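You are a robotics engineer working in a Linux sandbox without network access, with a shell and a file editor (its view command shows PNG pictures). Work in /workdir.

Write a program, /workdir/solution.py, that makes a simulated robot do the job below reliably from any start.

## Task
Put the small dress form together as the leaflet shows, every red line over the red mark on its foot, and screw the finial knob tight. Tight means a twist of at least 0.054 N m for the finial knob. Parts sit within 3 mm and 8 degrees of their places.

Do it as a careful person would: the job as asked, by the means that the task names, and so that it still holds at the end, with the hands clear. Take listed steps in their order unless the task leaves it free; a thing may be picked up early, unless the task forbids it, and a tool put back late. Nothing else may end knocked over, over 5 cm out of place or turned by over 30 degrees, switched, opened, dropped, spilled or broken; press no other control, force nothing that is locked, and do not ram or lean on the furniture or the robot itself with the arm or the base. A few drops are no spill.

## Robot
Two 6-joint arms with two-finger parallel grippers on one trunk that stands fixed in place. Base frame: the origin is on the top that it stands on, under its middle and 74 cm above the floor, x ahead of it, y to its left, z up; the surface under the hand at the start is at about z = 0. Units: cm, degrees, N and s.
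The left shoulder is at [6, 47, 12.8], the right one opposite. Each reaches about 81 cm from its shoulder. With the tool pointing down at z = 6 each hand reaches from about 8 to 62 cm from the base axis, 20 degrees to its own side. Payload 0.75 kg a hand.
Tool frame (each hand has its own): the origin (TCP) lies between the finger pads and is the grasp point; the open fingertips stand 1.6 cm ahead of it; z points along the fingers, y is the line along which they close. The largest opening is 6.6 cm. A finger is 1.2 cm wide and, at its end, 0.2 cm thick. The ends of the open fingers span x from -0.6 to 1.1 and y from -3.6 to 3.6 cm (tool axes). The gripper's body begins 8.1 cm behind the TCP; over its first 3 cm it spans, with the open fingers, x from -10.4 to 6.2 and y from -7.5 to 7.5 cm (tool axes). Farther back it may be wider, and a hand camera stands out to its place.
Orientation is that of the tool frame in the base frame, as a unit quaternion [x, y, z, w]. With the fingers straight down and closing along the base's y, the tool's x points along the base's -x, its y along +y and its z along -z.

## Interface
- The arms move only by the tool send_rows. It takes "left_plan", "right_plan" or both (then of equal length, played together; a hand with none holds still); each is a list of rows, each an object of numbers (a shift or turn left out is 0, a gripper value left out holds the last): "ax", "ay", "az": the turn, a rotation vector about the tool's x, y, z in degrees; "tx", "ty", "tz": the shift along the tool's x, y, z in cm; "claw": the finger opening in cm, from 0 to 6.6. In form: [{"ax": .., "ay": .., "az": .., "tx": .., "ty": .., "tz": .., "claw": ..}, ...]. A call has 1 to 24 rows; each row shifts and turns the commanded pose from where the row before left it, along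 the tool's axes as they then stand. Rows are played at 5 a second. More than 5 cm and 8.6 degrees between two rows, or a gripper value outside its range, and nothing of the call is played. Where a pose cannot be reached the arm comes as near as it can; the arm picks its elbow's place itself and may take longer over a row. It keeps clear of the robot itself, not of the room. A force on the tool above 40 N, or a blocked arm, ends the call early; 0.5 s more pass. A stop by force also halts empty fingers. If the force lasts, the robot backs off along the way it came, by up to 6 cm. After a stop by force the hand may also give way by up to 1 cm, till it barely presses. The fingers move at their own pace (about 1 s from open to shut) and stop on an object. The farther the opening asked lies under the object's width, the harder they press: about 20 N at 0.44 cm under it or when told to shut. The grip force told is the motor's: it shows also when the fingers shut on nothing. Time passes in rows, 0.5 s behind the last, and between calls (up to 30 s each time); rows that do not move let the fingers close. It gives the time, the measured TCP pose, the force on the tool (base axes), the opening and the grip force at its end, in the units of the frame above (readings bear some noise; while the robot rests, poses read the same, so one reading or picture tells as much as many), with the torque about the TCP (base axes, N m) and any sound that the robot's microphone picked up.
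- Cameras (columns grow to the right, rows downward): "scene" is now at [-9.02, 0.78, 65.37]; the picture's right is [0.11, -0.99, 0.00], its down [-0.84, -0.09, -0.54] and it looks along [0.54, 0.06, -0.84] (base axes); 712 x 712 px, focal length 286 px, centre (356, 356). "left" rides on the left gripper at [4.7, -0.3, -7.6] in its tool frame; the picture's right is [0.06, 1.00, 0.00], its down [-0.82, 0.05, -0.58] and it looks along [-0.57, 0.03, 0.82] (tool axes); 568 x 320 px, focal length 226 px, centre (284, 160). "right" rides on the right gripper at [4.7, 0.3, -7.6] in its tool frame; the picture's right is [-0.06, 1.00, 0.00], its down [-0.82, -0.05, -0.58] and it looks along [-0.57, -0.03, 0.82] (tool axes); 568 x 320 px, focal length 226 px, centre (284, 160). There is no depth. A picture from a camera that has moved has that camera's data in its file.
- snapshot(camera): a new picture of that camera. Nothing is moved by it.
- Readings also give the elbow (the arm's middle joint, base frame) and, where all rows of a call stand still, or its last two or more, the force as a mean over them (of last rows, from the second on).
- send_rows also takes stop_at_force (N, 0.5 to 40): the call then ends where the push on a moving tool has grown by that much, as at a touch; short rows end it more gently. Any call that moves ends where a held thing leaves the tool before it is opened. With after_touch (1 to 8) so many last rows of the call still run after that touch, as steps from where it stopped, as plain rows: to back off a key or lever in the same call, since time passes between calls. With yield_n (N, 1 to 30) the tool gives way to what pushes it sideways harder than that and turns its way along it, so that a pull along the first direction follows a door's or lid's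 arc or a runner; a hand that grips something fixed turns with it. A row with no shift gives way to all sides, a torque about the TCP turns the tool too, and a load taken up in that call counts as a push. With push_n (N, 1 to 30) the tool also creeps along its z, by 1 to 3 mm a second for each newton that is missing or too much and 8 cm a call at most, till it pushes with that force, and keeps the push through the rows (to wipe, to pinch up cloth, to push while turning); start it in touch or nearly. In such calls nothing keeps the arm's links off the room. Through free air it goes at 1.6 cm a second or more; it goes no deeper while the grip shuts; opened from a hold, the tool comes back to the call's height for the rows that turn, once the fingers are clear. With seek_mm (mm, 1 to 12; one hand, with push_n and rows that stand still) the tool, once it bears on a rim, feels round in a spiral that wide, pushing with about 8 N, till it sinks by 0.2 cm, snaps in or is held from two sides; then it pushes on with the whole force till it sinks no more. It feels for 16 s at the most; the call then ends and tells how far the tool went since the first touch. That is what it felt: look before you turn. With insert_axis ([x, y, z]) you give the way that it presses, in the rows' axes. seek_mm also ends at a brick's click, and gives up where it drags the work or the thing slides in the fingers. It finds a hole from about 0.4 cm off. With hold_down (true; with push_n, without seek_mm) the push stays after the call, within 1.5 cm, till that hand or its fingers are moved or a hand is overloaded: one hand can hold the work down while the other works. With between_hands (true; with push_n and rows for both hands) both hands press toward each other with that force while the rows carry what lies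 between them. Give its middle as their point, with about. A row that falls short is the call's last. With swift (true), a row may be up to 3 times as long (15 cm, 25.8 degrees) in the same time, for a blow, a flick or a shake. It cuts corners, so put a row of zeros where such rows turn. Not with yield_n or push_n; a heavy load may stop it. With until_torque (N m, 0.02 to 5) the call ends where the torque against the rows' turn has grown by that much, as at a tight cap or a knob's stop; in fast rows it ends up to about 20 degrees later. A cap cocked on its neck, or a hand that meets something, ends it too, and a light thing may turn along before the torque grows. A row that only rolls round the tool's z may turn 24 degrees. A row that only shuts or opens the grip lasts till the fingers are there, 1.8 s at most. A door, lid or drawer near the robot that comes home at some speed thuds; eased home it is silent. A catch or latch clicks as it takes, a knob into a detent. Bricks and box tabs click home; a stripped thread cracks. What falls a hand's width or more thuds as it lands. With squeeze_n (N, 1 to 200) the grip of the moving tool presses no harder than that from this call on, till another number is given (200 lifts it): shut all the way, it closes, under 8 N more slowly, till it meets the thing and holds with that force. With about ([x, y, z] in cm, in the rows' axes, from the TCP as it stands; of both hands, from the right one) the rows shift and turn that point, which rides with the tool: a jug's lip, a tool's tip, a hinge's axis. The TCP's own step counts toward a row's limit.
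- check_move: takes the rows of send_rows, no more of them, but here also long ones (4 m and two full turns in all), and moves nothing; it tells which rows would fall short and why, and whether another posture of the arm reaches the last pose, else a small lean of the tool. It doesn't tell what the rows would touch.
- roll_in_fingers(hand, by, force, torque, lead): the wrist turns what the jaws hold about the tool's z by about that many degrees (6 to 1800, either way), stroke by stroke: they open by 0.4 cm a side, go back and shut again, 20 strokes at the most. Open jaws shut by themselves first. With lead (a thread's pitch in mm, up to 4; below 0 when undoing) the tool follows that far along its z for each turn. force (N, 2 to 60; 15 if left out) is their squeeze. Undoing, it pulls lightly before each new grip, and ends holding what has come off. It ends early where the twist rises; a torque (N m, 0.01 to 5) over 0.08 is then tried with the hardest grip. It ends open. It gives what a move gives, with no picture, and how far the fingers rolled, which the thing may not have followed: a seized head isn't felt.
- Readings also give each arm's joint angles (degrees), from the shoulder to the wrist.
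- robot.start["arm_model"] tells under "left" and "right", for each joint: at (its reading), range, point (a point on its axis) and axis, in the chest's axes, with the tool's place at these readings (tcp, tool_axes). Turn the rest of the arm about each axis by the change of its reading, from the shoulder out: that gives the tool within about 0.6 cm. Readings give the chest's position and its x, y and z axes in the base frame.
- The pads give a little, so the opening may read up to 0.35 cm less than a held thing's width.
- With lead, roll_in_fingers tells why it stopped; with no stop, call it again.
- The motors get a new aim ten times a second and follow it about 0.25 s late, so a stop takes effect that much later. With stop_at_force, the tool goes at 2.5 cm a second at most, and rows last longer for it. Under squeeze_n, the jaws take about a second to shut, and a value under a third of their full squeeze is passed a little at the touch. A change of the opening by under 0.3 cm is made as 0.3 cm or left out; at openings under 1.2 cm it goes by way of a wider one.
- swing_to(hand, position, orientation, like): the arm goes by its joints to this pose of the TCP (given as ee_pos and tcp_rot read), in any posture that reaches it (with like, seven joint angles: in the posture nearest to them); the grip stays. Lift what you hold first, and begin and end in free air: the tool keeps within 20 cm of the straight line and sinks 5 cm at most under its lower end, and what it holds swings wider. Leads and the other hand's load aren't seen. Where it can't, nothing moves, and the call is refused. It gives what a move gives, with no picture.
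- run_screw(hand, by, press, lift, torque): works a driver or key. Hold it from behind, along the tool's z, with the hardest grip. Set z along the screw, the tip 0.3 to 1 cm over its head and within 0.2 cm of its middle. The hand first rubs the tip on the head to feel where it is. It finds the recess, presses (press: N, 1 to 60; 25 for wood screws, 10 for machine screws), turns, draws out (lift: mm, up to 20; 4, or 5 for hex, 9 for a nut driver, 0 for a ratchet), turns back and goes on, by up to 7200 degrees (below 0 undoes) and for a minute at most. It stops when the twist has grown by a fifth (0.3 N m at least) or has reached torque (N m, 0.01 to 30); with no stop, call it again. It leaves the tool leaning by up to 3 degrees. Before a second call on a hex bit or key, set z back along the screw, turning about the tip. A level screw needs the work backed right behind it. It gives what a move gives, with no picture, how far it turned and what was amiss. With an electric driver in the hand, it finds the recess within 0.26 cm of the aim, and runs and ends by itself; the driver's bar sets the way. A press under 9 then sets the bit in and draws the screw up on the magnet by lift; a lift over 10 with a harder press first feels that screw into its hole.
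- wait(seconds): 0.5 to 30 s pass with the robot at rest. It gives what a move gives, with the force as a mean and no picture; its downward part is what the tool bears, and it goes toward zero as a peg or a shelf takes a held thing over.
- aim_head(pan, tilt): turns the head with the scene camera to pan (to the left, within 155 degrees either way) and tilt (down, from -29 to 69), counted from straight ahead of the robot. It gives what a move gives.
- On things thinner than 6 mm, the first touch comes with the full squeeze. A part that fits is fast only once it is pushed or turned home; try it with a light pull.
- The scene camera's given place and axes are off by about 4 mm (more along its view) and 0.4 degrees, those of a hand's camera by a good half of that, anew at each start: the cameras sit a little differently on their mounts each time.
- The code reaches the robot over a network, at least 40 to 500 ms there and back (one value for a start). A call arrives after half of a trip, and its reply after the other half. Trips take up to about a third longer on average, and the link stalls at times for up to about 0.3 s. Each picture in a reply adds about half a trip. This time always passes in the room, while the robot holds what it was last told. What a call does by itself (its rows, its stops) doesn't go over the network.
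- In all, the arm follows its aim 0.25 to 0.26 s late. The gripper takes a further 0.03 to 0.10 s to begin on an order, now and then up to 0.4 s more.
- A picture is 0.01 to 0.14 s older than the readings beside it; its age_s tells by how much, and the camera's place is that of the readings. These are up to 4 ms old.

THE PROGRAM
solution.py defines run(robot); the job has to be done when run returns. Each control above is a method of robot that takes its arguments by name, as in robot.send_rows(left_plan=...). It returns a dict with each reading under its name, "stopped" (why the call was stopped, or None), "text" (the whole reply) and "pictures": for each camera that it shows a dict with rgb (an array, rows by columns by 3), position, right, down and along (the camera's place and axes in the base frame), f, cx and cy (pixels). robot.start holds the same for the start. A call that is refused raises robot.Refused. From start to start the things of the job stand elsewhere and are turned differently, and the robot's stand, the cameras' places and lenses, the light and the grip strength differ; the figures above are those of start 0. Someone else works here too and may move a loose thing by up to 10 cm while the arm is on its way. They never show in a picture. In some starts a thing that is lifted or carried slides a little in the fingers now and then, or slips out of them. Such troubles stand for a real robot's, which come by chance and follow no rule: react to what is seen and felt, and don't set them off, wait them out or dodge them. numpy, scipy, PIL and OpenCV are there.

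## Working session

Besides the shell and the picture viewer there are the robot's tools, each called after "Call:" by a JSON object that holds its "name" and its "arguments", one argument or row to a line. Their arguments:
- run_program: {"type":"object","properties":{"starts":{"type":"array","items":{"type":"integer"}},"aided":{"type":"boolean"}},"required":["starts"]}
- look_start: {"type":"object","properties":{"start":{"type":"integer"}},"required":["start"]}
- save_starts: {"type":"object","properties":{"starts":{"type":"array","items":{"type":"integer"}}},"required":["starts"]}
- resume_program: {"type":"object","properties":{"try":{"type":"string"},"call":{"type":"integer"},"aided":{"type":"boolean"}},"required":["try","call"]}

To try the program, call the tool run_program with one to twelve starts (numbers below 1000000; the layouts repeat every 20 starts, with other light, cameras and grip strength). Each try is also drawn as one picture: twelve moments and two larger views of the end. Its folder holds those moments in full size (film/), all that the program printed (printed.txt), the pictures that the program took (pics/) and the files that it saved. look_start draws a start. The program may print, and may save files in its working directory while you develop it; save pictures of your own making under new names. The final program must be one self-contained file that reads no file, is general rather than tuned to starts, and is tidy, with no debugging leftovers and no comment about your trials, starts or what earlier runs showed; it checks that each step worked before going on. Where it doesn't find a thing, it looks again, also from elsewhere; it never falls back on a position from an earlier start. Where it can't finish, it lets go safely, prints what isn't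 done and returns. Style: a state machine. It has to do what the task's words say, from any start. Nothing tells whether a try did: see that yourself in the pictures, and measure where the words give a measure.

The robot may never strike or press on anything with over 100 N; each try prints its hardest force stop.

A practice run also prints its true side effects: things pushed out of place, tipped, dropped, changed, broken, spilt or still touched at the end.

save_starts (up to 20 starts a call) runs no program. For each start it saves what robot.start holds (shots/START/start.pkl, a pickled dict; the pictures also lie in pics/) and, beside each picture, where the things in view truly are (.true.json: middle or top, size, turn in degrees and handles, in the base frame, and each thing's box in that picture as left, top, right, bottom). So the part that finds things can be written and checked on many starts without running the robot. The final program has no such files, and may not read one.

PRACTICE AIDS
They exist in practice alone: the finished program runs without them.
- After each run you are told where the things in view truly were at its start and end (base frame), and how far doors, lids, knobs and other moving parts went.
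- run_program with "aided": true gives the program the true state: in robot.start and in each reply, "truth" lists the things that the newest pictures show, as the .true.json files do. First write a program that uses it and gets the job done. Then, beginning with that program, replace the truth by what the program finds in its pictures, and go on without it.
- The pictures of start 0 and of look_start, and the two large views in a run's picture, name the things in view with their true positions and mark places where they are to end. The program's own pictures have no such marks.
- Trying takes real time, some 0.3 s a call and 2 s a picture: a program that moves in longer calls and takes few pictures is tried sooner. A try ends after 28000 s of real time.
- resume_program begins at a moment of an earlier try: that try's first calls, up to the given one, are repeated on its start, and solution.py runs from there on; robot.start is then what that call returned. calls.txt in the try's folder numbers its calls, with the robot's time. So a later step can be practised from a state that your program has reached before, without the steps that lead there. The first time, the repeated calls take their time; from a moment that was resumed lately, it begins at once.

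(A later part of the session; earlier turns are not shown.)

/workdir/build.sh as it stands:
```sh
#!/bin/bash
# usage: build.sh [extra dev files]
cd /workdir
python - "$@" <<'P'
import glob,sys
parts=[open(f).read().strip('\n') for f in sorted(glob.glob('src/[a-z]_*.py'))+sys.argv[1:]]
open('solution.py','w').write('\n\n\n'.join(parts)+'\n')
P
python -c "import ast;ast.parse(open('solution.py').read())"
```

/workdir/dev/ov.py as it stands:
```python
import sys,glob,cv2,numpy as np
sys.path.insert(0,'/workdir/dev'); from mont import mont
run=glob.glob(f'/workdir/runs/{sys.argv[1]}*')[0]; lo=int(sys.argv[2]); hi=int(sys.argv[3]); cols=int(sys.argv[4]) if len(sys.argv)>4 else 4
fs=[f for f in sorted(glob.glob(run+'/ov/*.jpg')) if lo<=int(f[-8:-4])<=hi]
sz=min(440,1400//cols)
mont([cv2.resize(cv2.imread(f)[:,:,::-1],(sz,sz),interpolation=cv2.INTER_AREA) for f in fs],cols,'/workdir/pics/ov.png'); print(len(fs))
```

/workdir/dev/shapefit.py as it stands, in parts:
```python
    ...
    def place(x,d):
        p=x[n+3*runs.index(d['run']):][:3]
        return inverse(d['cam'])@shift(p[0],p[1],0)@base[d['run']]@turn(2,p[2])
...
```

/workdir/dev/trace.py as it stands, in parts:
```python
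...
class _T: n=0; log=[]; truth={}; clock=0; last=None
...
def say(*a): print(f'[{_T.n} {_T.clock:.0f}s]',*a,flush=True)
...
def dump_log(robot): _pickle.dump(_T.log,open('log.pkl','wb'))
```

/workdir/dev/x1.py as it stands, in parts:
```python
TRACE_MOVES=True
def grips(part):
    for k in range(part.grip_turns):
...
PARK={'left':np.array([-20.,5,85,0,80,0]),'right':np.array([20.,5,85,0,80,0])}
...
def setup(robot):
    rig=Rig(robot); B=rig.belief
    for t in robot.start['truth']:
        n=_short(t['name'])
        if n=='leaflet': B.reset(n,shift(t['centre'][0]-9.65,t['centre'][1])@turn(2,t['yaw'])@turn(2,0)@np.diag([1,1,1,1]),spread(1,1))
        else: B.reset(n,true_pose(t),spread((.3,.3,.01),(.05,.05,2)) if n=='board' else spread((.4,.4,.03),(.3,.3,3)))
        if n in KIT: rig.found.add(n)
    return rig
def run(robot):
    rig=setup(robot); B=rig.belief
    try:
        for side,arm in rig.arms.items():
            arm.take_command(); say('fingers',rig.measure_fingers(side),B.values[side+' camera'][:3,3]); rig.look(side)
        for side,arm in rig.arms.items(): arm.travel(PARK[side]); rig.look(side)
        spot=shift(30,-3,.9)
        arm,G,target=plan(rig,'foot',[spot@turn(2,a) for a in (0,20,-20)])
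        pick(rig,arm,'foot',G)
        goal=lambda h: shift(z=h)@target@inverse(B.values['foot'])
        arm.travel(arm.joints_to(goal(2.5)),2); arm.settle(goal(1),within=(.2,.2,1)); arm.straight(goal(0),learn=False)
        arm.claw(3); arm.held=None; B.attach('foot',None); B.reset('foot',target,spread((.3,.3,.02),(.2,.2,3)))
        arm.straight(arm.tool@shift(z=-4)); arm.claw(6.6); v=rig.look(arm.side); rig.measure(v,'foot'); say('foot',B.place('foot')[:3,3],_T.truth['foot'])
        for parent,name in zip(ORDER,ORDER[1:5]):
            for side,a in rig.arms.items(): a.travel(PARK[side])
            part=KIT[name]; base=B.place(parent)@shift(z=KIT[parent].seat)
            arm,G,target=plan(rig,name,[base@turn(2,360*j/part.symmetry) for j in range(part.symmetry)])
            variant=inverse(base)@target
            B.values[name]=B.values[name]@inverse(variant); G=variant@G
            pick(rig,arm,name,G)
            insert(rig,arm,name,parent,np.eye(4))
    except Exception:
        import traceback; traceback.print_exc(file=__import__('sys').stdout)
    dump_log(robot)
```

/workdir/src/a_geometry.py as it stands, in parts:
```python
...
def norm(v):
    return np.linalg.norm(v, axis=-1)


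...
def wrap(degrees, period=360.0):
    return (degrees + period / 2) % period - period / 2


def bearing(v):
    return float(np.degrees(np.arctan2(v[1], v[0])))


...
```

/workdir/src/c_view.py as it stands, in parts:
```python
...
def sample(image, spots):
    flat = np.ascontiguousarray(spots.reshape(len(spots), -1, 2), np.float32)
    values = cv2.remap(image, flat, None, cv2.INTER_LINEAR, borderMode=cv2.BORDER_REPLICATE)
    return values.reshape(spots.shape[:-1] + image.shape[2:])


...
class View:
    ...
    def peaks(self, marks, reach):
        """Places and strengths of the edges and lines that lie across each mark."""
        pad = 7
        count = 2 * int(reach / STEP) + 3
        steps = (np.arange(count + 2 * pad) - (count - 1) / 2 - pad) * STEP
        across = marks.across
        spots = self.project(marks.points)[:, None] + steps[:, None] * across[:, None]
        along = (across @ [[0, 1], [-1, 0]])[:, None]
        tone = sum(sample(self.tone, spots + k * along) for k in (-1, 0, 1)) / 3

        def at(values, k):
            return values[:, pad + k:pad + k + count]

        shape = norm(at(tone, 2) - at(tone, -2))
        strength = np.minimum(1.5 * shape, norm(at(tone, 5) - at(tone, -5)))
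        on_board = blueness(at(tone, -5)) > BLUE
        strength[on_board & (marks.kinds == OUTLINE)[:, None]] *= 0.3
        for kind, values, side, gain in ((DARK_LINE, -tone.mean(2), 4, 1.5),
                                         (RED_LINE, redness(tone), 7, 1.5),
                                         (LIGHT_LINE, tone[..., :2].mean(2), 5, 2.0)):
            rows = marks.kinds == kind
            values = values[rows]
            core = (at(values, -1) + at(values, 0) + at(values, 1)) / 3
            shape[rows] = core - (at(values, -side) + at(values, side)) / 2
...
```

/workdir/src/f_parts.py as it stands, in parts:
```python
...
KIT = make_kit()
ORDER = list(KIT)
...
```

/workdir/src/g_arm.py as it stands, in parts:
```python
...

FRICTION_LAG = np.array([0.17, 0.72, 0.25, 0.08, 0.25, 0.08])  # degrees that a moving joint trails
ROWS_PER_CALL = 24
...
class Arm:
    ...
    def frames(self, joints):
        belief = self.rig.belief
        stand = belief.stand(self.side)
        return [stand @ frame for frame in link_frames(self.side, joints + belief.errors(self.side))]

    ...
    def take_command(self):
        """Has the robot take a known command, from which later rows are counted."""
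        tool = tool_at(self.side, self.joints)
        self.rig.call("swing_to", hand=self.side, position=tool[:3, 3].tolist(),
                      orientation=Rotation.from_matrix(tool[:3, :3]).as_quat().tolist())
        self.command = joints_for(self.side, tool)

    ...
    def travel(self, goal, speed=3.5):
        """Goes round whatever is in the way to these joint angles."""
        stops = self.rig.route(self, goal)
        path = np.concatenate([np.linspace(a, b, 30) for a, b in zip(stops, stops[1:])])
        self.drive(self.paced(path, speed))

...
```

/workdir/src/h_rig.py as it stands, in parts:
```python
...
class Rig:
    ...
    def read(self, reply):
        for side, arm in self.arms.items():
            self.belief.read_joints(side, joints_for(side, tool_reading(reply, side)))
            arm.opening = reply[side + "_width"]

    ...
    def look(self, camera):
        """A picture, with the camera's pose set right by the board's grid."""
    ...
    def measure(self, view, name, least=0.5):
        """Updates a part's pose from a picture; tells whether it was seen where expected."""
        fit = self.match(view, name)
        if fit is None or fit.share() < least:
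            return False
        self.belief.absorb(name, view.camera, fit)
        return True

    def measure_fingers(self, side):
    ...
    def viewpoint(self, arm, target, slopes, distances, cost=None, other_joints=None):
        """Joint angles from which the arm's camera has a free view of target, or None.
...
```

View /workdir/start0/pics/000_scene.png

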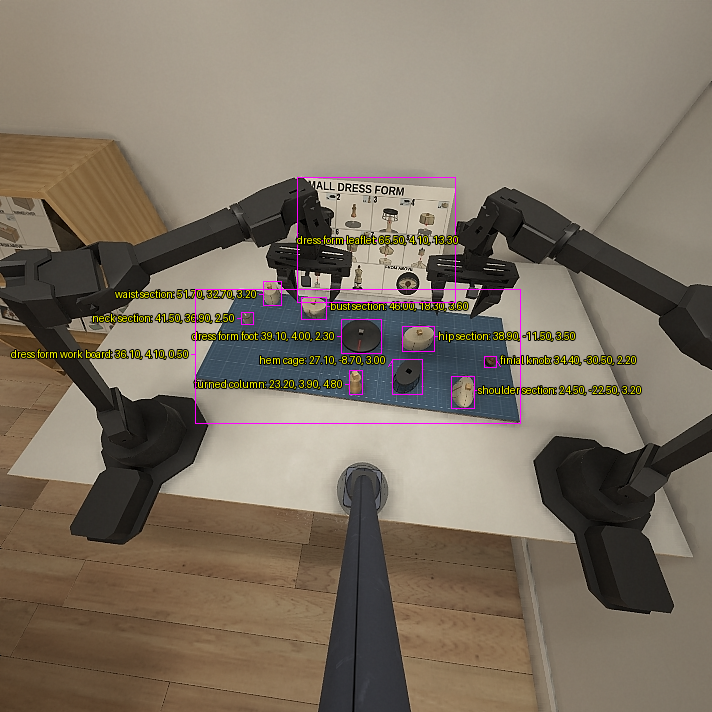

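```bash
cd /workdir; cat dev/shapefit.py dev/mkdata.py dev/fake.py; ls /tmp/*.py; ls runs/008_start0 runs/008_start0/pics | head -60; cat runs/008_start0/printed.txt | head -150
```

```text
exec(open('/workdir/dev/load.py').read())
from scipy.spatial import cKDTree
DATA=pickle.load(open('/workdir/dev/data.pkl','rb'))
def views_of(name,maxd=22,exclude=lambda d:False):
    out=[]
    for d in DATA:
        if d['good']<40 or exclude(d): continue
        v=View(d['pic'],d['gains']); T=d['truth'][name]
        # crude own-finger mask: dark and in the lower part
        c=carry(inverse(d['cam']),T[:3,3]+[0,0,2])
        if c[2]<4 or norm(c)>maxd: continue
        uv=v.project(c)
        if not(190<uv[0]<380 and 10<uv[1]<170): continue
        for poly in ([(0,130),(208,96),(213,122),(135,320),(0,320)],[(568,150),(357,104),(353,132),(440,320),(568,320)]):
            P=np.array(poly)
            if d['c']=='right': P=np.c_[568-P[:,0],P[:,1]]
            cv2.fillPoly(v.covered,[P],1); cv2.polylines(v.covered,[P],True,1,9)
        out.append((d,v))
    return out
def flat(P,free):
    return np.concatenate([np.atleast_1d(P[k]).astype(float).ravel() for k in free])
def unflat(P,free,x):
    Q=dict(P); i=0
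    for k in free:
        a=np.asarray(P[k],float); n=a.size; Q[k]=x[i:i+n].reshape(a.shape) if a.ndim else float(x[i]); i+=n
    return Q
def shapefit(name,make,P,free,V,iters=6,sig=None,poses=None,w0=3.0):
    runs=sorted({d['run'] for d,v in V})
    base={r:[d for d,v in V if d['run']==r][0]['truth'][name] for r in runs}
    x=np.r_[flat(P,free),np.zeros(3*len(runs)) if poses is None else poses]; n=len(x)-3*len(runs); x0=x.copy()
    sg=np.r_[np.concatenate([np.full(np.size(P[k]),(sig or {}).get(k,0.3)) for k in free]),np.tile([.5,.5,5],len(runs))]
    def place(x,d):
        p=x[n+3*runs.index(d['run']):][:3]
        return inverse(d['cam'])@shift(p[0],p[1],0)@base[d['run']]@turn(2,p[2])
    for it,w in enumerate(np.geomspace(w0,0.8,iters)):
        S=make(unflat(P,free,x[:n])); TG=[]
        for d,v in V:
            m=v.marks(S,place(x,d),gap=2); pl,st=v.peaks(m,2.5*w)
            ww=st*np.exp(-.5*(pl/w)**2); k=ww.argmax(1); i=np.arange(len(k))
            TG.append((m,v.project(m.points)+pl[i,k][:,None]*m.across,ww[i,k]))
        def res(x,S=None):
            S=S or make(unflat(P,free,x[:n])); out=[]
            for (d,v),(m,tg,ww) in zip(V,TG):
                T=place(x,d); p,pl,kinds=S.edges(inverse(T)[:3,3]); p=carry(T,p); pl=pl@T[:3,:3].T
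                j=cKDTree(np.c_[p,kinds*5]).query(np.c_[m.points,m.kinds*5])[1]
                out.append(((tg-v.project(p[j]))*unit(pl[j,:2])).sum(1))
            return np.concatenate(out)
        r=res(x,S); W=np.concatenate([t[2] for t in TG]); J=[]
        for i in range(len(x)):
            h=sg[i]*0.01; y=x.copy(); y[i]+=h; dr=res(y,S if i>=n else None)-r
            dr[abs(dr)>0.6]=0; J.append(dr/h)
        J=np.array(J).T
        H=(J.T*W)@J/4+np.diag(1/sg**2)*(1+3); x=x-np.linalg.solve(H,(J.T*W)@r/4+(x-x0)/sg**2)
        print(name,it,'rms',round(float(np.sqrt((W*r*r).sum()/W.sum())),3),'support',round(float(W.mean()),3),flush=True)
    Q=unflat(P,free,x[:n]); S=make(Q); ims=[]
    for d,v in V:
        m=v.marks(S,place(x,d)); pl,st=v.peaks(m,2); sup=(st*np.exp(-.5*(pl/.8)**2)).max(1)
        ims.append(draw(v,[m],z=330,sup=[sup]))
    sel=np.unique(np.linspace(0,len(ims)-1,12).astype(int))
    mont([ims[i] for i in sel],4,f'/workdir/pics/fit_{name}.png',[V[i][0]['run'][:3]+' '+str(V[i][0]['n']) for i in sel])
    print({k:np.round(v,2).tolist() for k,v in Q.items()},'poses',x[n:])
    return Q,x[n:]

def surf(t,z,P):
    a,bf,bb,bump=[PchipInterpolator(P['z'],P[k])(z) for k in ('a','bf','bb','bump')]
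    x,s=np.cos(t),np.sin(t)
    y=np.where(s<0,bf+bump*np.exp(-((abs(x)-P['b0'])/P['bs'])**2),bb)*s
    return np.stack(np.broadcast_arrays(a*x,y,z),-1)
def section(P):
    h=P['z'][-1]; s=Shape(h+1.2)
    s.add_solid(surf(ANGLES[None],np.linspace(0,h,25)[:,None],P))
    s.add_peg(.6,h,h+1.2,.15)
    z=np.linspace(0.15,P.get('lt',h)-0.15,14)
    for th in (-90,0,180,-60,-120,60,120):
        t=np.radians(th)+0*z; p=surf(t,z,P); n=unit(np.cross(surf(t+.01,z,P)-p,surf(t,z+.01,P)-p))
        s.add_line(p+n*0.02,n,RED_LINE if th==-90 else DARK_LINE)
    return s
def foot(P):
    s=Shape(2.8)
    s.add_lathe([(P['r0'],0),(P['r'],P['z1']),(P['r2'],P['z2'])],[(P['r2'],P['z2']),(3.6,P['z3']),(1.8,P['z4']),(.9,P['h'])])
    s.add_peg(.6,P['h'],P['top'],.15)
    r=np.linspace(P['m0'],P['m1'],16)
    z=PchipInterpolator([.9,1.8,3.6,P['r2']],[P['h'],P['z4'],P['z3'],P['z2']])(r)+P['dz']
    s.add_line(np.c_[0*r,-r,z],UP*0,RED_LINE)
    return s
def column(P):
    s=Shape(7.8)
    s.add_lathe(np.c_[P['r'],P['z']],np.c_[np.r_[P['r'][-1],P['rc']],np.r_[P['z'][-1],P['h']]])
    s.add_peg(.6,P['h'],P['top'],.15)
    return s
def neck(P):
    s=Shape(3.3)
    s.add_lathe([(P['r0'],0),(P['r1'],P['z1'])],[(P['r2'],P['z1']),(P['r2'],P['h'])])
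    s.add_lathe([(P['rs'],P['h']),(P['rs'],P['top']-.1)],[(P['rs'],P['top']-.1),(P['rs']-.1,P['top'])])
    return s
def knob(P):
    s=Shape(2.6); p=np.c_[P['r'],P['z']]; p[0,1]=0
    s.add_lathe(*[p[i:i+2] for i in range(len(p)-1)])
    return s
def oval(a,b,z): return ring(1,z)*(a,b,1)
def cage(P):
    s=Shape(4.3)
    s.add_solid([oval(P['a0'],P['b0'],P['z0']),oval((P['a0']+P['a1'])/2,(P['b0']+P['b1'])/2,(P['z0']+P['h'])/2),oval(P['a1'],P['b1'],P['h'])])
    s.add_socket(P['half'],P['h'],1)
    hoop=oval(P['ah'],P['bh'],P['zh']); s.add_line(hoop,UP*0,DARK_LINE)
    for t in np.radians(np.arange(P['n'])*360/P['n']+P['t0']):
        s.add_line(between((P['ah']*np.cos(t),P['bh']*np.sin(t),P['zh']),(P['ar']*np.cos(t),P['br']*np.sin(t),P['z0']),8),UP*0,DARK_LINE)
    return s
exec(open('/workdir/dev/load.py').read())
def board_shape():
    s=Shape(0.9)
    for u in range(-39,37,5): s.add_line(between((u,-15,.9),(u,15,.9),45),UP,LIGHT_LINE)
    for v in range(-15,16,5): s.add_line(between((-39,v,.9),(39,v,.9),117),UP,LIGHT_LINE)
    return s
B=board_shape()
def short(n): return {'dress form foot':'foot','turned column':'column','hem cage':'cage','finial knob':'knob','dress form work board':'board','dress form leaflet':'leaflet'}.get(n,n.split()[0])
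def tpose(t):
    return shift(t['centre'][0],t['centre'][1],t['foot_top_z'][0])@turn(2,t['yaw'])
data=[]
for run,start in (('004_start0',0),('006_start19',19),('007_start19',19)):
    tr={}
    for f in glob.glob(f'/workdir/shots/{start}/pics/*scene*.true.json'):
        j=json.load(open(f))
        for t in (j if isinstance(j,list) else j['things']): tr[short(t['name'])]=t
    st=pickle.load(open(f'/workdir/shots/{start}/start.pkl','rb'))
    Tb=tpose(tr['board'])
    gains={c:colour_gains(loadpic(f'/workdir/runs/{run}/pics/000_{c}.png')['rgb']) for c in ('left','right')}
    bel=Belief(); bel.reset('board',Tb,spread(1e-3,1e-3)); mount={}
    for c in SIDES:
        mount[c]=inverse(pose(Rotation.from_quat(st[c+'_tcp_rot']).as_matrix(),st[c+'_ee_pos']))@View(st['pictures'][c],gains[c]).told
        bel.reset(c+' camera',mount[c],spread(.2,.3),c)
    for f in sorted(glob.glob(f'/workdir/runs/{run}/pics/*.png')):
        n,c=os.path.basename(f)[:-4].split('_')
        if c=='scene': continue
        p=loadpic(f); v=View(p,gains[c]); t0=time.time()
        q=joints_for(c,v.told@inverse(mount[c])); bel.read_joints(c,q)
        cam0=bel.place(c+' camera')
        rel,cov=bel.expect('board',c+' camera')
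        fit=v.fit(B,rel,cov)
        ok=fit is not None and fit.support.sum()>25
        if ok: bel.absorb('board',c+' camera',fit,spread(.005,.02))
        cam=bel.place(c+' camera')
        print(run,n,c,(len(fit.support),round(fit.support.sum()),round(fit.share(),2)) if fit else None,offset(cam,cam0),round(time.time()-t0,2))
        data.append(dict(run=run,n=int(n),c=c,pic=p,gains=gains[c],cam=cam,good=fit.support.sum() if ok else 0,start=start,truth={k:tpose(t) for k,t in tr.items()}))
    for k,v in bel.values.items(): print(k, v if v.ndim==1 else offset(v,np.eye(4)))
pickle.dump(data,open('/workdir/dev/data.pkl','wb'))
# kinematic stand-in robot (no real pictures) for catching plain errors
import pickle,sys,os,numpy as np
os.makedirs('/tmp/fk',exist_ok=True); os.chdir('/tmp/fk')
exec(open('/workdir/solution.py').read())
sys.path.insert(0,'/workdir/dev')
import glob,json
class Fake:
    class Refused(Exception): pass
    def __init__(s,n):
        s.start=pickle.load(open(f'/workdir/shots/{n}/start.pkl','rb')); j=json.load(open(f'/workdir/shots/{n}/pics/000_scene.true.json')); s.start['truth']=j if isinstance(j,list) else j['things']
        s.T={h:tool_reading(s.start,h) for h in SIDES}; s.w={h:6.6 for h in SIDES}; s.t=0
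        s.m={h:inverse(s.T[h])@View(s.start['pictures'][h],np.ones(3,np.float32)).told for h in SIDES}
    def rd(s):
        r={'stopped':None,'text':'','clock':s.t,'truth':s.start['truth']}
        for h in SIDES: r.update({h+'_ee_pos':s.T[h][:3,3],h+'_tcp_rot':Rotation.from_matrix(s.T[h][:3,:3]).as_quat(),h+'_width':s.w[h],h+'_contact_force':[0,0,0],h+'_finger_force':0})
        return r
    def swing_to(s,hand,position,orientation): return s.rd()
    def send_rows(s,**k):
        for h in SIDES:
            for r in k.get(h+'_plan',[]):
                t=np.array([r.get(a,0) for a in('tx','ty','tz')]); a=np.array([r.get(a,0) for a in('ax','ay','az')]); assert norm(t)<=5 and norm(a)<=8.6
                s.T[h]=s.T[h]@pose(Rotation.from_rotvec(a,degrees=True).as_matrix(),t); s.w[h]=max(r.get('claw',s.w[h]),1.1); s.t+=.2
        return s.rd()
    def snapshot(s,camera):
        p=dict(s.start['pictures'][camera])
        if camera in SIDES: T=s.T[camera]@s.m[camera]; p.update(position=T[:3,3],right=T[:3,0],down=T[:3,1],along=T[:3,2],rgb=p['rgb']*0+80)
        return {'pictures':{camera:p},'stopped':None,'text':''}
TRACE_MOVES=False
run(Fake(int(sys.argv[1])))
/tmp/a.py
/tmp/f1.py
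/tmp/f2.py
/tmp/f3.py
/tmp/m1.py
/tmp/m2.py
/tmp/t.py
/tmp/t1.py
/tmp/t2.py
/tmp/t3.py
/tmp/z1.py
/tmp/z2.py
runs/008_start0:
calls.txt
film
film.png
log.pkl
ov
pics
printed.txt
solution.py

runs/008_start0/pics:
000_left.json
000_left.png
000_right.json
000_right.png
000_scene.json
000_scene.png
002_left.json
002_left.png
003_left.json
003_left.png
005_right.json
005_right.png
006_right.json
006_right.png
009_left.json
009_left.png
011_right.json
011_right.png
015_left.json
015_left.png
022_left.json
022_left.png
026_left.json
026_left.png
036_left.json
036_left.png
045_right.json
045_right.png
052_right.json
052_right.png
056_right.json
056_right.png
060_left.json
060_left.png
064_left.json
064_left.png
065_right.json
065_right.png
072_left.json
072_left.png
076_left.json
076_left.png
081_left.json
081_left.png
085_left.json
085_left.png
095_right.json
095_right.png
[2 1s] fingers True [ 4.46 -0.45 -7.27]
[5 2s] fingers True [ 4.91  0.34 -7.81]
  [7] l drive 16 dq=[-0.06  0.75  0.06 -0.03  0.21 -0.19] miss=[ 0.02 -0.06 -0.52] F=[6.2, -2.9, 1.7]
  [9] r drive 16 dq=[-0.03  0.54  0.29  0.02 -0.03 -0.13] miss=[ 0.01 -0.01 -0.51] F=[5.4, 2.0, 1.4]
[10 10s] plan foot left tilt 0 cost 0.57 clear 1.82 [-52.04  54.79  46.82  -0.77  76.85 -50.12] [ -64.04   56.76   43.16   -0.72   78.54 -134.12]
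  [12] l drive 20 dq=[ 0.06  0.74  0.5  -0.11  0.13  0.19] miss=[-0.18  0.25 -0.97] F=[-5.4, 8.1, -0.8]
  [13] l foot n=115 share=0.82 moved=[-0.2   0.06 -0.01 -0.1   0.29 -0.06]
  [15] l drive 6 dq=[ 0.02  0.24 -0.86  0.11  0.15  0.09] miss=[ 0.22 -0.2   0.22] F=[4.1, -5.4, 0.0]
  [16] l drive 1 dq=[ 0.03  0.19  0.42  0.04 -0.6   0.13] miss=[ 0.03  0.03 -0.39] F=[6.6, -9.3, -0.7]
  [17] l drive 1 dq=[ 0.04  0.07  0.24  0.02 -0.15  0.13] miss=[-0.01  0.07 -0.19] F=[3.3, -4.3, -1.9]
  [18] l drive 4 dq=[-0.05 -0.16  0.17  0.05 -0.17  0.06] miss=[-0.02 -0.02  0.07] F=[1.5, -1.0, 2.4]
[18 23s] settled True [-0.02 -0.03  0.06 -0.1  -0.14 -0.12]
  [19] l foot n=100 share=0.65 moved=[ 0.   -0.   -0.04 -0.04 -0.11  0.01]
[20 24s] gripped 1.2 20.1
  [21] l drive 8 dq=[ 0.01  1.57  0.73 -0.05 -0.19 -0.16] miss=[-0.24  0.3  -1.87] F=[0.5, -1.5, -12.1]
  [22] l foot n=64 share=0.70 moved=[ 0.02 -0.03 -0.04 -0.2  -0.19  0.43]
[22 26s] in hand [-0.03 -0.02  0.03  0.09 -0.04 -0.54] 1.2
  [24] l drive 26 dq=[-0.05  0.4  -0.07  0.13  0.14 -0.08] miss=[-0.03  0.06 -0.35] F=[-5.6, 10.2, -9.2]
  [25] l drive 1 dq=[ 0.14 -0.02  0.31  0.02 -0.07  0.15] miss=[ 0.08  0.16 -0.15] F=[1.0, -1.3, -6.7]
  [26] l drive 4 dq=[ 0.08 -0.   -0.24  0.07  0.12  0.1 ] miss=[ 0.12 -0.01  0.12] F=[0.3, -0.7, -6.0]
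  [28] l drive 8 dq=[ 0.05 -0.61 -0.87 -0.03  0.2   0.21] miss=[ 0.17 -0.25  1.06] F=[-0.1, -0.6, -3.9]
  [30] l foot n=123 share=0.83 moved=[ 0.08  0.01  0.05 -0.26  0.39 -0.58]
[30 40s] foot [30.05 -2.99  0.92] {'name': 'dress form foot', 'centre': [30.3, -3.0, 2.3], 'size': [11.2, 11.2, 2.8], 'yaw': -21.0, 'tilt': 1, 'foot_top_z': [0.9, 3.8]}
  [32] l drive 30 dq=[-0.09 -1.47  0.18  0.13 -0.36 -0.53] miss=[-0.22  0.07  0.84] F=[5.1, -2.6, 1.8]
  [33] r drive 2 dq=[ 0.06  0.04  0.52 -0.07 -0.1   0.19] miss=[-0.14 -0.04 -0.32] F=[1.0, 1.1, -2.7]
[33 48s] plan column right tilt 0 cost 0.43 clear 5.0 [  72.99   51.25   46.12   -3.23   81.63 -138.88] [ 63.13  42.89  57.44  -3.11  78.83 -97.16]
  [36] r drive 30 dq=[-0.04  0.91 -0.42  0.08  0.52 -0.  ] miss=[-0.   -0.05 -0.63] F=[-2.2, -7.0, -0.6]
  [37] r column n=149 share=0.75 moved=[-0.17  0.11 -0.02 -0.09  0.04  0.9 ]
  [39] r drive 8 dq=[ 0.01  0.29  0.13  0.19 -0.37 -0.06] miss=[-0.06  0.08 -0.34] F=[3.0, 9.5, 0.7]
  [40] r drive 1 dq=[-0.    0.32 -0.   -0.3  -0.03 -0.06] miss=[ 0.1  -0.04 -0.29] F=[0.3, 0.1, -2.3]
  [41] r drive 4 dq=[ 0.   -0.12  0.12 -0.32 -0.13  0.04] miss=[ 0.1  -0.03  0.06] F=[1.4, 4.5, 1.4]
  [42] r drive 1 dq=[-0.01  0.04 -0.13 -0.04  0.15  0.09] miss=[ 0.02 -0.01  0.03] F=[-2.7, -8.6, -1.0]
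[42 63s] settled True [ 0.02 -0.01  0.03 -0.07 -0.03 -0.09]
  [43] r column n=181 share=0.67 moved=[-0.03 -0.01 -0.12  0.11 -0.36 -0.56]
[44 65s] gripped 1.1 19.7
  [45] r drive 8 dq=[ 0.07  0.08  0.33  0.06 -0.25 -0.12] miss=[-0.09 -0.   -0.25] F=[1.9, 4.8, -1.5]
  [46] r column n=111 share=0.70 moved=[-0.22 -0.   -0.22  0.62 -0.67  1.11]
[46 67s] in hand [-0.16 -0.01  0.37 -0.02  1.36 -0.61] 1.1
[46 67s] viewpoint [-36.2   55.46  55.38 -50.6   81.49 111.71]
  [48] l drive 26 dq=[ 0.13  0.75 -0.65  0.19  0.46  0.14] miss=[ 0.12  0.09 -0.39] F=[-6.2, 4.9, 0.4]
  [49] l foot n=147 share=0.63 moved=[ 0.02  0.01 -0.02 -0.08 -0.07 -1.04]
  [50] r drive 16 dq=[ 0.04  0.07 -0.12  0.01 -0.15  0.08] miss=[ 0.01  0.1  -0.  ] F=[3.8, 7.1, 0.8]
  [51] r drive 6 dq=[-0.07 -0.13 -0.14  0.09  0.21 -0.09] miss=[ 0.02 -0.03  0.19] F=[-0.5, 0.6, 2.1]
  [52] l column n=85 share=0.77 moved=[ 0.1  -0.17  0.29  0.64 -0.33 -0.01]
  [52] l foot n=144 share=0.51 moved=[-0.07 -0.05  0.01 -0.31  0.18 -1.21]
  [53] r column n=115 share=0.69 moved=[-0.03  0.05 -0.01 -0.93  0.57 -0.32]
[53 79s] hover [0.28 0.02 2.32 0.52 0.43 1.17] [0.03 0.03 0.02 0.23 0.22 1.57]
  [54] r drive 1 dq=[-0.12 -0.17 -0.04  0.31  0.21 -0.12] miss=[-0.02 -0.05  0.16] F=[0.3, 1.1, 1.0]
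  [55] r drive 1 dq=[-0.02 -0.08  0.1   0.17 -0.03  0.  ] miss=[-0.05 -0.    0.02] F=[1.2, -0.4, 2.8]
  [56] r drive 1 dq=[-0.    0.1  -0.06 -0.34  0.04  0.08] miss=[ 0.11 -0.05 -0.05] F=[-3.6, -6.8, -1.0]
  [57] r drive 1 dq=[ 0.02  0.11 -0.14 -0.13  0.18  0.07] miss=[ 0.02 -0.02 -0.02] F=[3.8, 5.5, -0.2]
  [58] r drive 1 dq=[ 0.02  0.11 -0.17 -0.13  0.21  0.07] miss=[ 0.02 -0.02 -0.  ] F=[3.5, 6.3, -0.9]
  [59] r drive 1 dq=[ 0.02  0.01 -0.02 -0.1   0.05  0.07] miss=[ 0.01 -0.02  0.01] F=[3.7, 5.9, 0.1]
  [60] l column n=87 share=0.74 moved=[ 0.14 -0.12  0.03  0.09 -0.24  0.07]
  [60] l foot n=143 share=0.50 moved=[-0.04 -0.02  0.01 -0.18  0.07  0.19]
[60 84s] hover [ 0.21 -0.07  1.58  0.13 -0.29  0.03] [0.04 0.05 0.03 0.62 0.39 1.68]
  [61] r drive 1 dq=[-0.01 -0.02  0.11  0.27 -0.08 -0.09] miss=[-0.08  0.02 -0.04] F=[-3.8, -6.9, -1.3]
  [62] r drive 1 dq=[ 0.08  0.03 -0.06 -0.08  0.05  0.04] miss=[-0.04  0.03  0.  ] F=[2.7, 4.0, 0.9]
  [63] l column n=86 share=0.71 moved=[ 0.02  0.    0.02 -0.13 -0.36  0.05]
  [63] l foot n=143 share=0.51 moved=[-0.03 -0.02  0.01 -0.22  0.11  0.16]
[63 86s] hover [-0.01  0.03  1.56  0.13 -0.45 -0.06] [0.03 0.05 0.02 0.74 0.43 1.63]
  [64] r drive 1 dq=[ 0.17 -0.27  0.22 -0.12 -0.4   0.16] miss=[-0.07  0.1   0.13] F=[0.8, 0.4, 5.4]
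[64 87s] down 1.0999999999999999 [-0.09  0.12  1.22  0.44 -0.15  0.02]
  [65] r drive 1 dq=[ 0.16 -0.34 -0.32 -0.07  0.09  0.01] miss=[-0.05  0.15  0.46] F=[-0.1, 1.5, 8.5]
[65 88s] down 0.75 [-0.08  0.19  1.21  0.55 -0.12  0.15]
  [66] r drive 1 dq=[ 0.19 -0.53 -0.55 -0.05  0.05  0.07] miss=[-0.03  0.28  0.76] F=[1.9, 3.7, 13.8]
[66 88s] down 0.39999999999999997 [-0.11  0.38  1.16  1.02 -0.14  0.12]
  [67] r drive 1 dq=[ 0.15 -0.69 -0.68  0.09 -0.1   0.02] miss=[0.02 0.39 0.97] F=[1.3, 4.5, 15.4]
[67 89s] down 0.1 [-0.12  0.55  1.07  1.48 -0.05  0.1 ]
  [68] l column n=90 share=0.76 moved=[ 0.03 -0.24  0.08 -0.88 -1.22  0.27]
  [68] l foot n=117 share=0.52 moved=[-0.09 -0.08  0.01 -0.34  0.6  -1.26]
[68 89s] in [ 0.03  0.43  1.14  1.6  -1.86  1.62]
  [70] r drive 8 dq=[ 0.02 -0.08  0.19  0.03 -0.12 -0.16] miss=[-0.04 -0.01 -0.03] F=[0.2, 0.9, -2.4]
  [71] l column n=113 share=0.22 moved=[ 0.18 -0.19 -0.32  3.6   1.99  0.75]
  [71] l foot n=109 share=0.52 moved=[ 0.04  0.03  0.01 -0.05 -0.19 -1.57]
[71 93s] released [ 0.27  0.05  0.54  0.66 -1.75  1.87] [{'name': 'turned column', 'centre': [33.3, 2.4, 2.8], 'size': [3.2, 3.2, 7.8], 'yaw': 151.0, 'tilt': 110, 'foot_top_z': [-0.3, 5.9]}]
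  [73] l drive 26 dq=[-0.02 -0.84  0.26 -0.47 -0.21  0.5 ] miss=[-0.23 -0.1   0.39] F=[5.4, -1.8, 2.1]
  [74] r drive 24 dq=[ 0.23 -0.79  0.27  0.04 -0.33  0.09] miss=[-0.18  0.1   0.36] F=[5.4, 1.0, 1.9]
[74 105s] plan hem cage right tilt 42 cost 1.72 clear 0.43 [  44.27   39.79   81.83   38.65   73.92 -121.62] [  47.65   51.55   50.8    34.49   91.6  -112.47]
  [77] r drive 26 dq=[-0.2   0.63 -0.14 -0.18  0.2   0.04] miss=[ 0.1  -0.16 -0.42] F=[-4.6, -3.4, 0.6]
  [78] r hem cage n=166 share=0.11 moved=[-0.12  0.1  -0.06  0.24 -0.15 -1.91]
  [80] r drive 6 dq=[-0.15 -0.05 -0.04  0.17  0.02 -0.14] miss=[0.09 0.   0.09] F=[1.8, 0.7, 5.6]
  [81] r drive 4 dq=[-1.32 -0.76 -0.34  0.52  0.7   1.26] miss=[ 0.82 -0.3   0.86] F=[4.1, -5.1, 19.5]
  [82] r drive 1 dq=[-1.33 -0.77 -0.29  0.56  0.65  1.35] miss=[ 0.83 -0.31  0.85] F=[2.1, -7.5, 21.8]
  [83] r drive 1 dq=[-1.28 -0.78 -0.31  0.43  0.56  1.67] miss=[ 0.84 -0.3   0.83] F=[3.4, -9.1, 29.9]
  [84] r drive 1 dq=[-1.23 -0.81 -0.29  0.33  0.46  1.71] miss=[ 0.84 -0.29  0.82] F=[5.2, -9.1, 35.3]
  [85] send_rows -> stopped in row 1 (right hand): the force on the tool passed its limit at 42 N (the readings are from after the stop); the commanded pose is now the measured one | right joints allow a turn about the tool's z of: [290.0, -50.0] stops so far: 1, the hardest at 42 N stopped in row 1 (right hand): the force on the tool passed its limit at 42 N (the readings are from after the stop); the commanded pose is now the measured one
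Traceback (most recent call last):
  File "solution.py", line 1295, in run
    pick(rig,arm,name,G)
    ~~~~^^^^^^^^^^^^^^^^
  File "solution.py", line 1229, in pick
    arm.straight(T); say('settled',arm.settle(T,within=(.1,.1,1.0)),arm.miss(T,FINGERTIP))
                                   ~~~~~~~~~~^^^^^^^^^^^^^^^^^^^^^^
  File "solution.py", line 930, in settle
    self.drive([self.joints_to(tool)])
    ~~~~~~~~~~^^^^^^^^^^^^^^^^^^^^^^^^
  File "solution.py", line 1189, in _drive
    _drive0(self,path,learn)
    ~~~~~~~^^^^^^^^^^^^^^^^^
  File "solution.py", line 882, in drive
    self.send(rows[k:k + ROWS_PER_CALL])
    ~~~~~~~~~^^^^^^^^^^^^^^^^^^^^^^^^^^^
  File "solution.py", line 865, in send
    raise Trouble(f"the {self.side} arm was stopped: {reply['stopped']}")
<run_path>.Trouble: the right arm was stopped: stopped in row 1 (right hand): the force on the tool passed its limit at 42 N (the readings are from after the stop); the commanded pose is now the measured one
```

```bash
cd /workdir; python dev/ov.py 008 36 71 4; cat /tmp/f1.py; echo ----; cat /tmp/f2.py; echo ----; cat /tmp/f3.py
```

```text
10
exec(open('/workdir/dev/shapefit.py').read())
A=lambda *a: np.array(a,float)
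com=dict(b0=0.42,bs=0.3)
Ps={'hip':dict(z=A(0,1.3,2.7,4),a=A(4.14,4.32,4.21,3.97),bf=A(2.54,2.66,2.59,2.47),bb=A(2.75,2.93,2.86,2.67),bump=A(0,0,0,0),**com),
'waist':dict(z=A(0,1.1,2.3,3.4),a=A(3.98,3.7,3.22,2.97),bf=A(2.45,2.38,2.19,2.07),bb=A(2.65,2.51,2.13,1.97),bump=A(0,0,0,0),**com),
'bust':dict(z=A(0,1,2,2.8,3.5,4.2),a=A(2.97,3.1,3.3,3.5,3.6,3.65),bf=A(2.07,2.1,2.3,2.5,2.6,2.6),bb=A(1.97,2.05,2.15,2.25,2.3,2.3),bump=A(0,0,.1,.4,.7,.6),**com),
'shoulder':dict(z=A(0,.6,1.2,1.7,2.2,2.6,3,3.4),a=A(3.65,3.8,4.1,4.25,3.8,2.9,1.9,1.2),bf=A(2.6,2.45,2.25,2.05,1.8,1.55,1.3,1.1),bb=A(2.3,2.25,2.15,2,1.8,1.55,1.3,1.1),bump=A(.6,.3,.1,0,0,0,0,0),lt=3.1,**com)}
for name in sys.argv[1:]:
    V=views_of(name,exclude=lambda d:name=='shoulder' and d['run'][:3]=='004' and d['n']>170); print(len(V))
    free=['a','bf','bb']+(['bump','b0','bs'] if name in('bust','shoulder') else [])
    Q,po=shapefit(name,section,Ps[name],free,V,iters=10 if len(free)>3 else 5,sig=dict(b0=.1,bs=.1,bump=.2),w0=4 if len(free)>3 else 2.5)
    pickle.dump((Q,po),open(f'/workdir/dev/P_{name}.pkl','wb'))
----
exec(open('/workdir/dev/shapefit.py').read())
A=lambda *a: np.array(a,float)
Ps={'foot':(foot,dict(r0=5.5,r=5.6,z1=.3,r2=5.5,z2=.7,z3=1.15,z4=1.5,h=1.6,top=2.8,m0=2.2,m1=5.2,dz=.05),['r0','r','r2','z2','z3','z4','h','dz']),
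'column':(column,dict(r=A(1.3,1.55,1.55,1.2,.9,.85,.9,1.15),z=A(0,.6,1.3,2.1,2.9,4,4.7,5.3),rc=1.15,h=5.6,top=7.8),['r','rc','h']),
'neck':(neck,dict(r0=1.35,r1=1.2,z1=2.0,r2=1.28,h=2.2,rs=.25,top=3.2),['r0','r1','z1','r2','h','rs','top']),
'knob':(knob,dict(r=A(1.3,1.35,1.25,.5,.62,.45,.05),z=A(0,.95,1.25,1.6,1.95,2.25,2.5)),['r','z']),
'cage':(cage,dict(a0=4.2,b0=2.7,z0=3.2,a1=4.15,b1=2.65,h=4.2,half=.67,ah=4.55,bh=2.95,zh=.1,n=12,t0=15,ar=4.0,br=2.55),['a0','b0','z0','a1','b1','h','half','ah','bh','zh','ar','br'])}
for name in sys.argv[1:]:
    V=views_of(name,maxd=20,exclude=lambda d:(name=='column' and d['run'][:3]=='004') or (name=='foot' and d['run'][:3]=='007' and d['n'] in (12,22))); print(len(V))
    mk,P,free=Ps[name]
    Q,po=shapefit(name,mk,P,free,V,iters=8,sig=dict(z=.1,r=.15,half=.1,rs=.05,zh=.05),w0=3)
    pickle.dump((Q,po),open(f'/workdir/dev/P_{name}.pkl','wb'))
----
exec(open('/workdir/dev/shapefit.py').read())
A=lambda *a: np.array(a,float)
if sys.argv[1]=='cage':
    Q,po=pickle.load(open('/workdir/dev/P_cage.pkl','rb'))
    V=views_of('cage',maxd=20); runs=sorted({d['run'] for d,v in V})
    # darkness along candidate ribs
    ts=np.arange(0,360,1.); acc=np.zeros(360); cnt=np.zeros(360)
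    for d,v in V:
        p=po[3*runs.index(d['run']):][:3]; T=inverse(d['cam'])@shift(p[0],p[1],0)@d['truth']['cage']@turn(2,p[2])
        eye=inverse(T)[:3,3]
        for z in (1,1.4,1.8,2.2):
            k=z/3.2; P=np.c_[(4.47-.55*k)*np.cos(np.radians(ts)),(2.89-.45*k)*np.sin(np.radians(ts)),z+0*ts]
            face=(unit(eye-P)*unit(P*[1/16,1/7,0])).sum(1)>.5
            val=sample(v.tone,v.project(carry(T,P))[None])[0,:,2]
            from scipy.ndimage import median_filter
            val=median_filter(val,21,mode='wrap')-val
            acc+=val*face; cnt+=face
    a=acc/np.maximum(cnt,1); print([int(t) for t in ts if a[int(t)]>.08 and a[int(t)]>=a[int(t)-1] and a[int(t)]>=a[(int(t)+1)%360]])
    Q.update(ar=3.92,br=2.44,t0=0,h=4.2,z0=3.2)
    Q,po=shapefit('cage',cage,Q,['a0','b0','z0','a1','b1','h','half','ah','bh','zh','ar','br'],V,iters=6,sig=dict(half=.1,zh=.05,ar=.1,br=.1),w0=2,poses=po)
else:
    V=views_of('column',maxd=24,exclude=lambda d:(d['run'][:3]=='004' and d['n']>100)); print([(d['run'][:3],d['n']) for d,v in V])
    P=dict(r=A(1.5,1.62,1.5,1.1,.93,.9,.95,1.27),z=A(0,.6,1.3,2.1,2.9,4,4.6,5.25),rc=1.3,h=5.6,top=7.8)
    Q,po=shapefit('column',column,P,['r','rc','h'],V,iters=8,sig=dict(r=.1),w0=2.5)
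```

View /workdir/pics/ov.png

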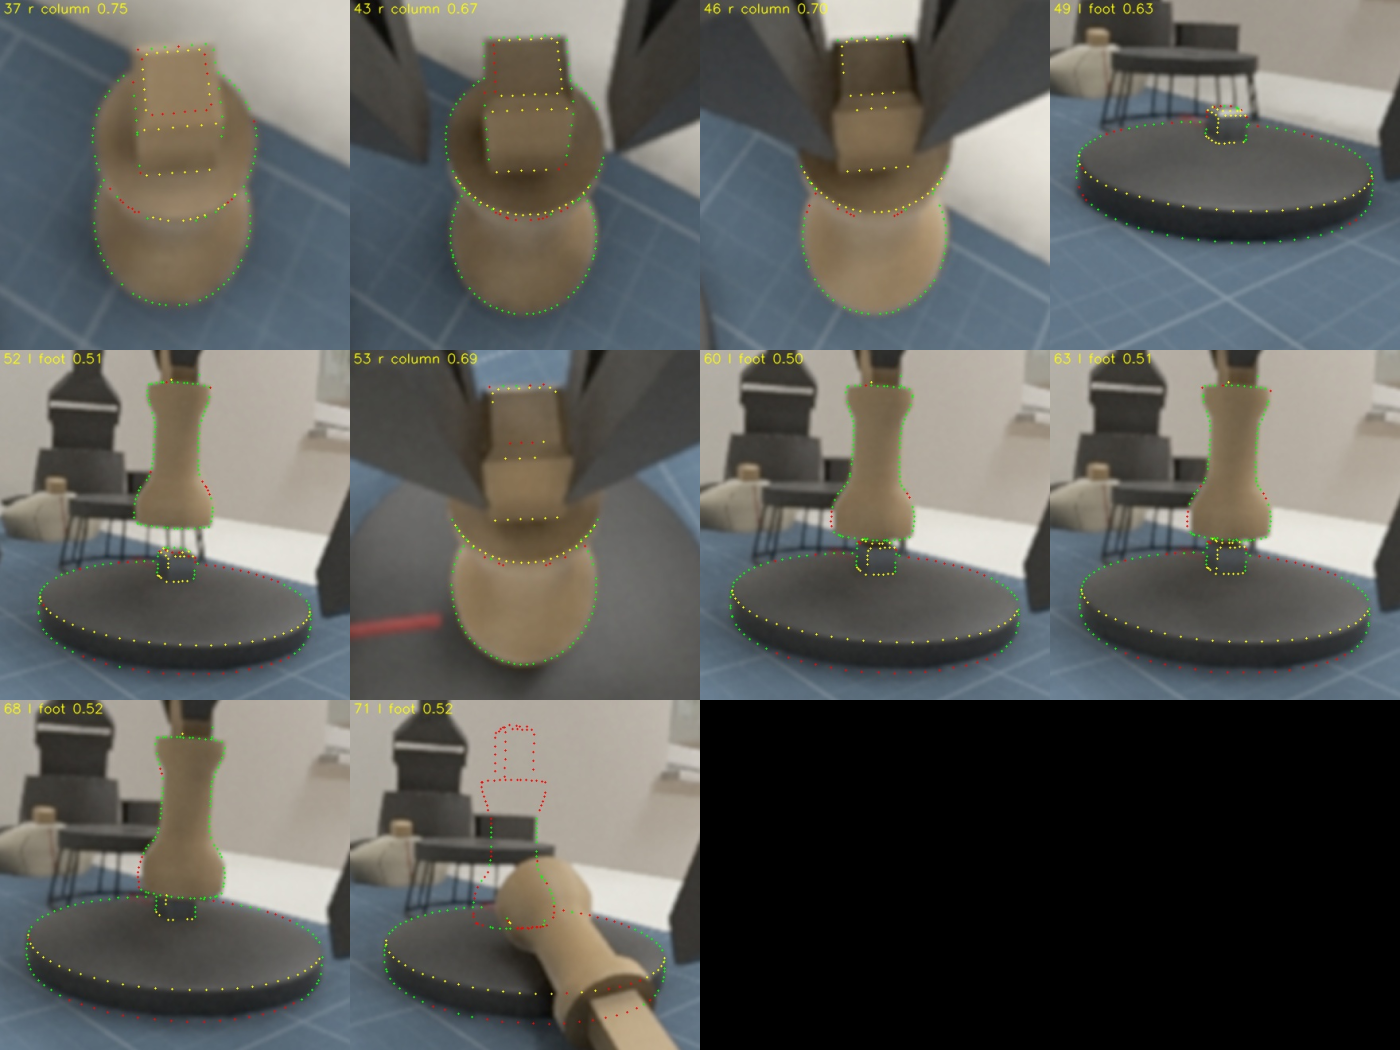

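```bash
cd /workdir; python - <<'P'
s=open('src/c_view.py').read()
old=s[s.index("        tone = sum(sample(self.tone"):s.index("        on_board = blueness")]
new='''        rgb = sum(sample(self.rgb, spots + k * along) for k in (-1, 0, 1)) / 3
        tone = np.log(rgb + 25)

        def at(values, k):
            return values[:, pad + k:pad + k + count]

        shape = norm(at(rgb, 2) - at(rgb, -2))
        strength = np.minimum(1.5 * norm(at(tone, 2) - at(tone, -2)), norm(at(tone, 5) - at(tone, -5)))
'''
s=s.replace(old,new)
open('src/c_view.py','w').write(s)
s=open('src/g_arm.py').read()
s=s.replace("FRICTION_LAG = np.array([0.17, 0.72, 0.25, 0.08, 0.25, 0.08])","FRICTION_LAG = np.array([0.17, 0.8, 0.35, 0.08, 0.2, 0.08])")
open('src/g_arm.py','w').write(s)
s=open('dev/x1.py').read()
i=s.index('def run(robot)')
open('dev/xbase.py','w').write(s[:i].replace('TRACE_MOVES=True\n',''))
P
cat > dev/x2.py <<'P'
def run(robot):
    rig=setup(robot); B=rig.belief; rec=[]
    try:
        for side,arm in rig.arms.items():
            arm.take_command(); say('fingers',rig.measure_fingers(side),B.values[side+' camera'][:3,3]); rig.look(side)
        for side,arm in rig.arms.items(): arm.travel(PARK[side]); rig.look(side)
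        for side,arm in rig.arms.items():
            for name in ORDER:
                P=B.place(name); h=KIT[name].shape.height
                if P[1,3]*(1 if side=='left' else -1)<-14: continue
                tgt=P[:3,3]+[0,0,h/2]; done=[]
                d0=15 if name in('foot','column','hem cage') else 13
                for k,az in enumerate(range(0,360,30)):
                    sl=((8,14,20),(30,24))[k%3==2]
                    q=rig.viewpoint(arm,tgt,sl,(d0,d0+2),cost=lambda a:100*(abs(wrap(a-az))>1))
                    if q is None: continue
                    cam=arm.frames(q)[-1]@B.values[side+' camera']
                    if abs(wrap(bearing(tgt-cam[:3,3])-az))>6: continue
                    try: arm.travel(q)
                    except Trouble as e: say(e); continue
                    v=rig.look(side); rig.measure(v,name)
                    rec.append(dict(n=v.n,c=side,name=name,cam=B.place(side+' camera'),gains=rig.gains[side],covered=np.packbits(v.covered),k=len([1 for c in _T.log if c[0]!='check_move'])))
            arm.travel(PARK[side])
    except Exception:
        import traceback; traceback.print_exc(file=__import__('sys').stdout)
    _pickle.dump((rec,{n:B.place(n) for n in ORDER+['board']}),open('views.pkl','wb'))
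    dump_log(robot)
P
./build.sh dev/trace.py dev/xbase.py dev/x2.py; cd /workdir; time python dev/fake.py 0 2>&1 | grep -c share
```

```text
65
real	0m11.599s
user	0m15.824s
sys	0m0.104s
```

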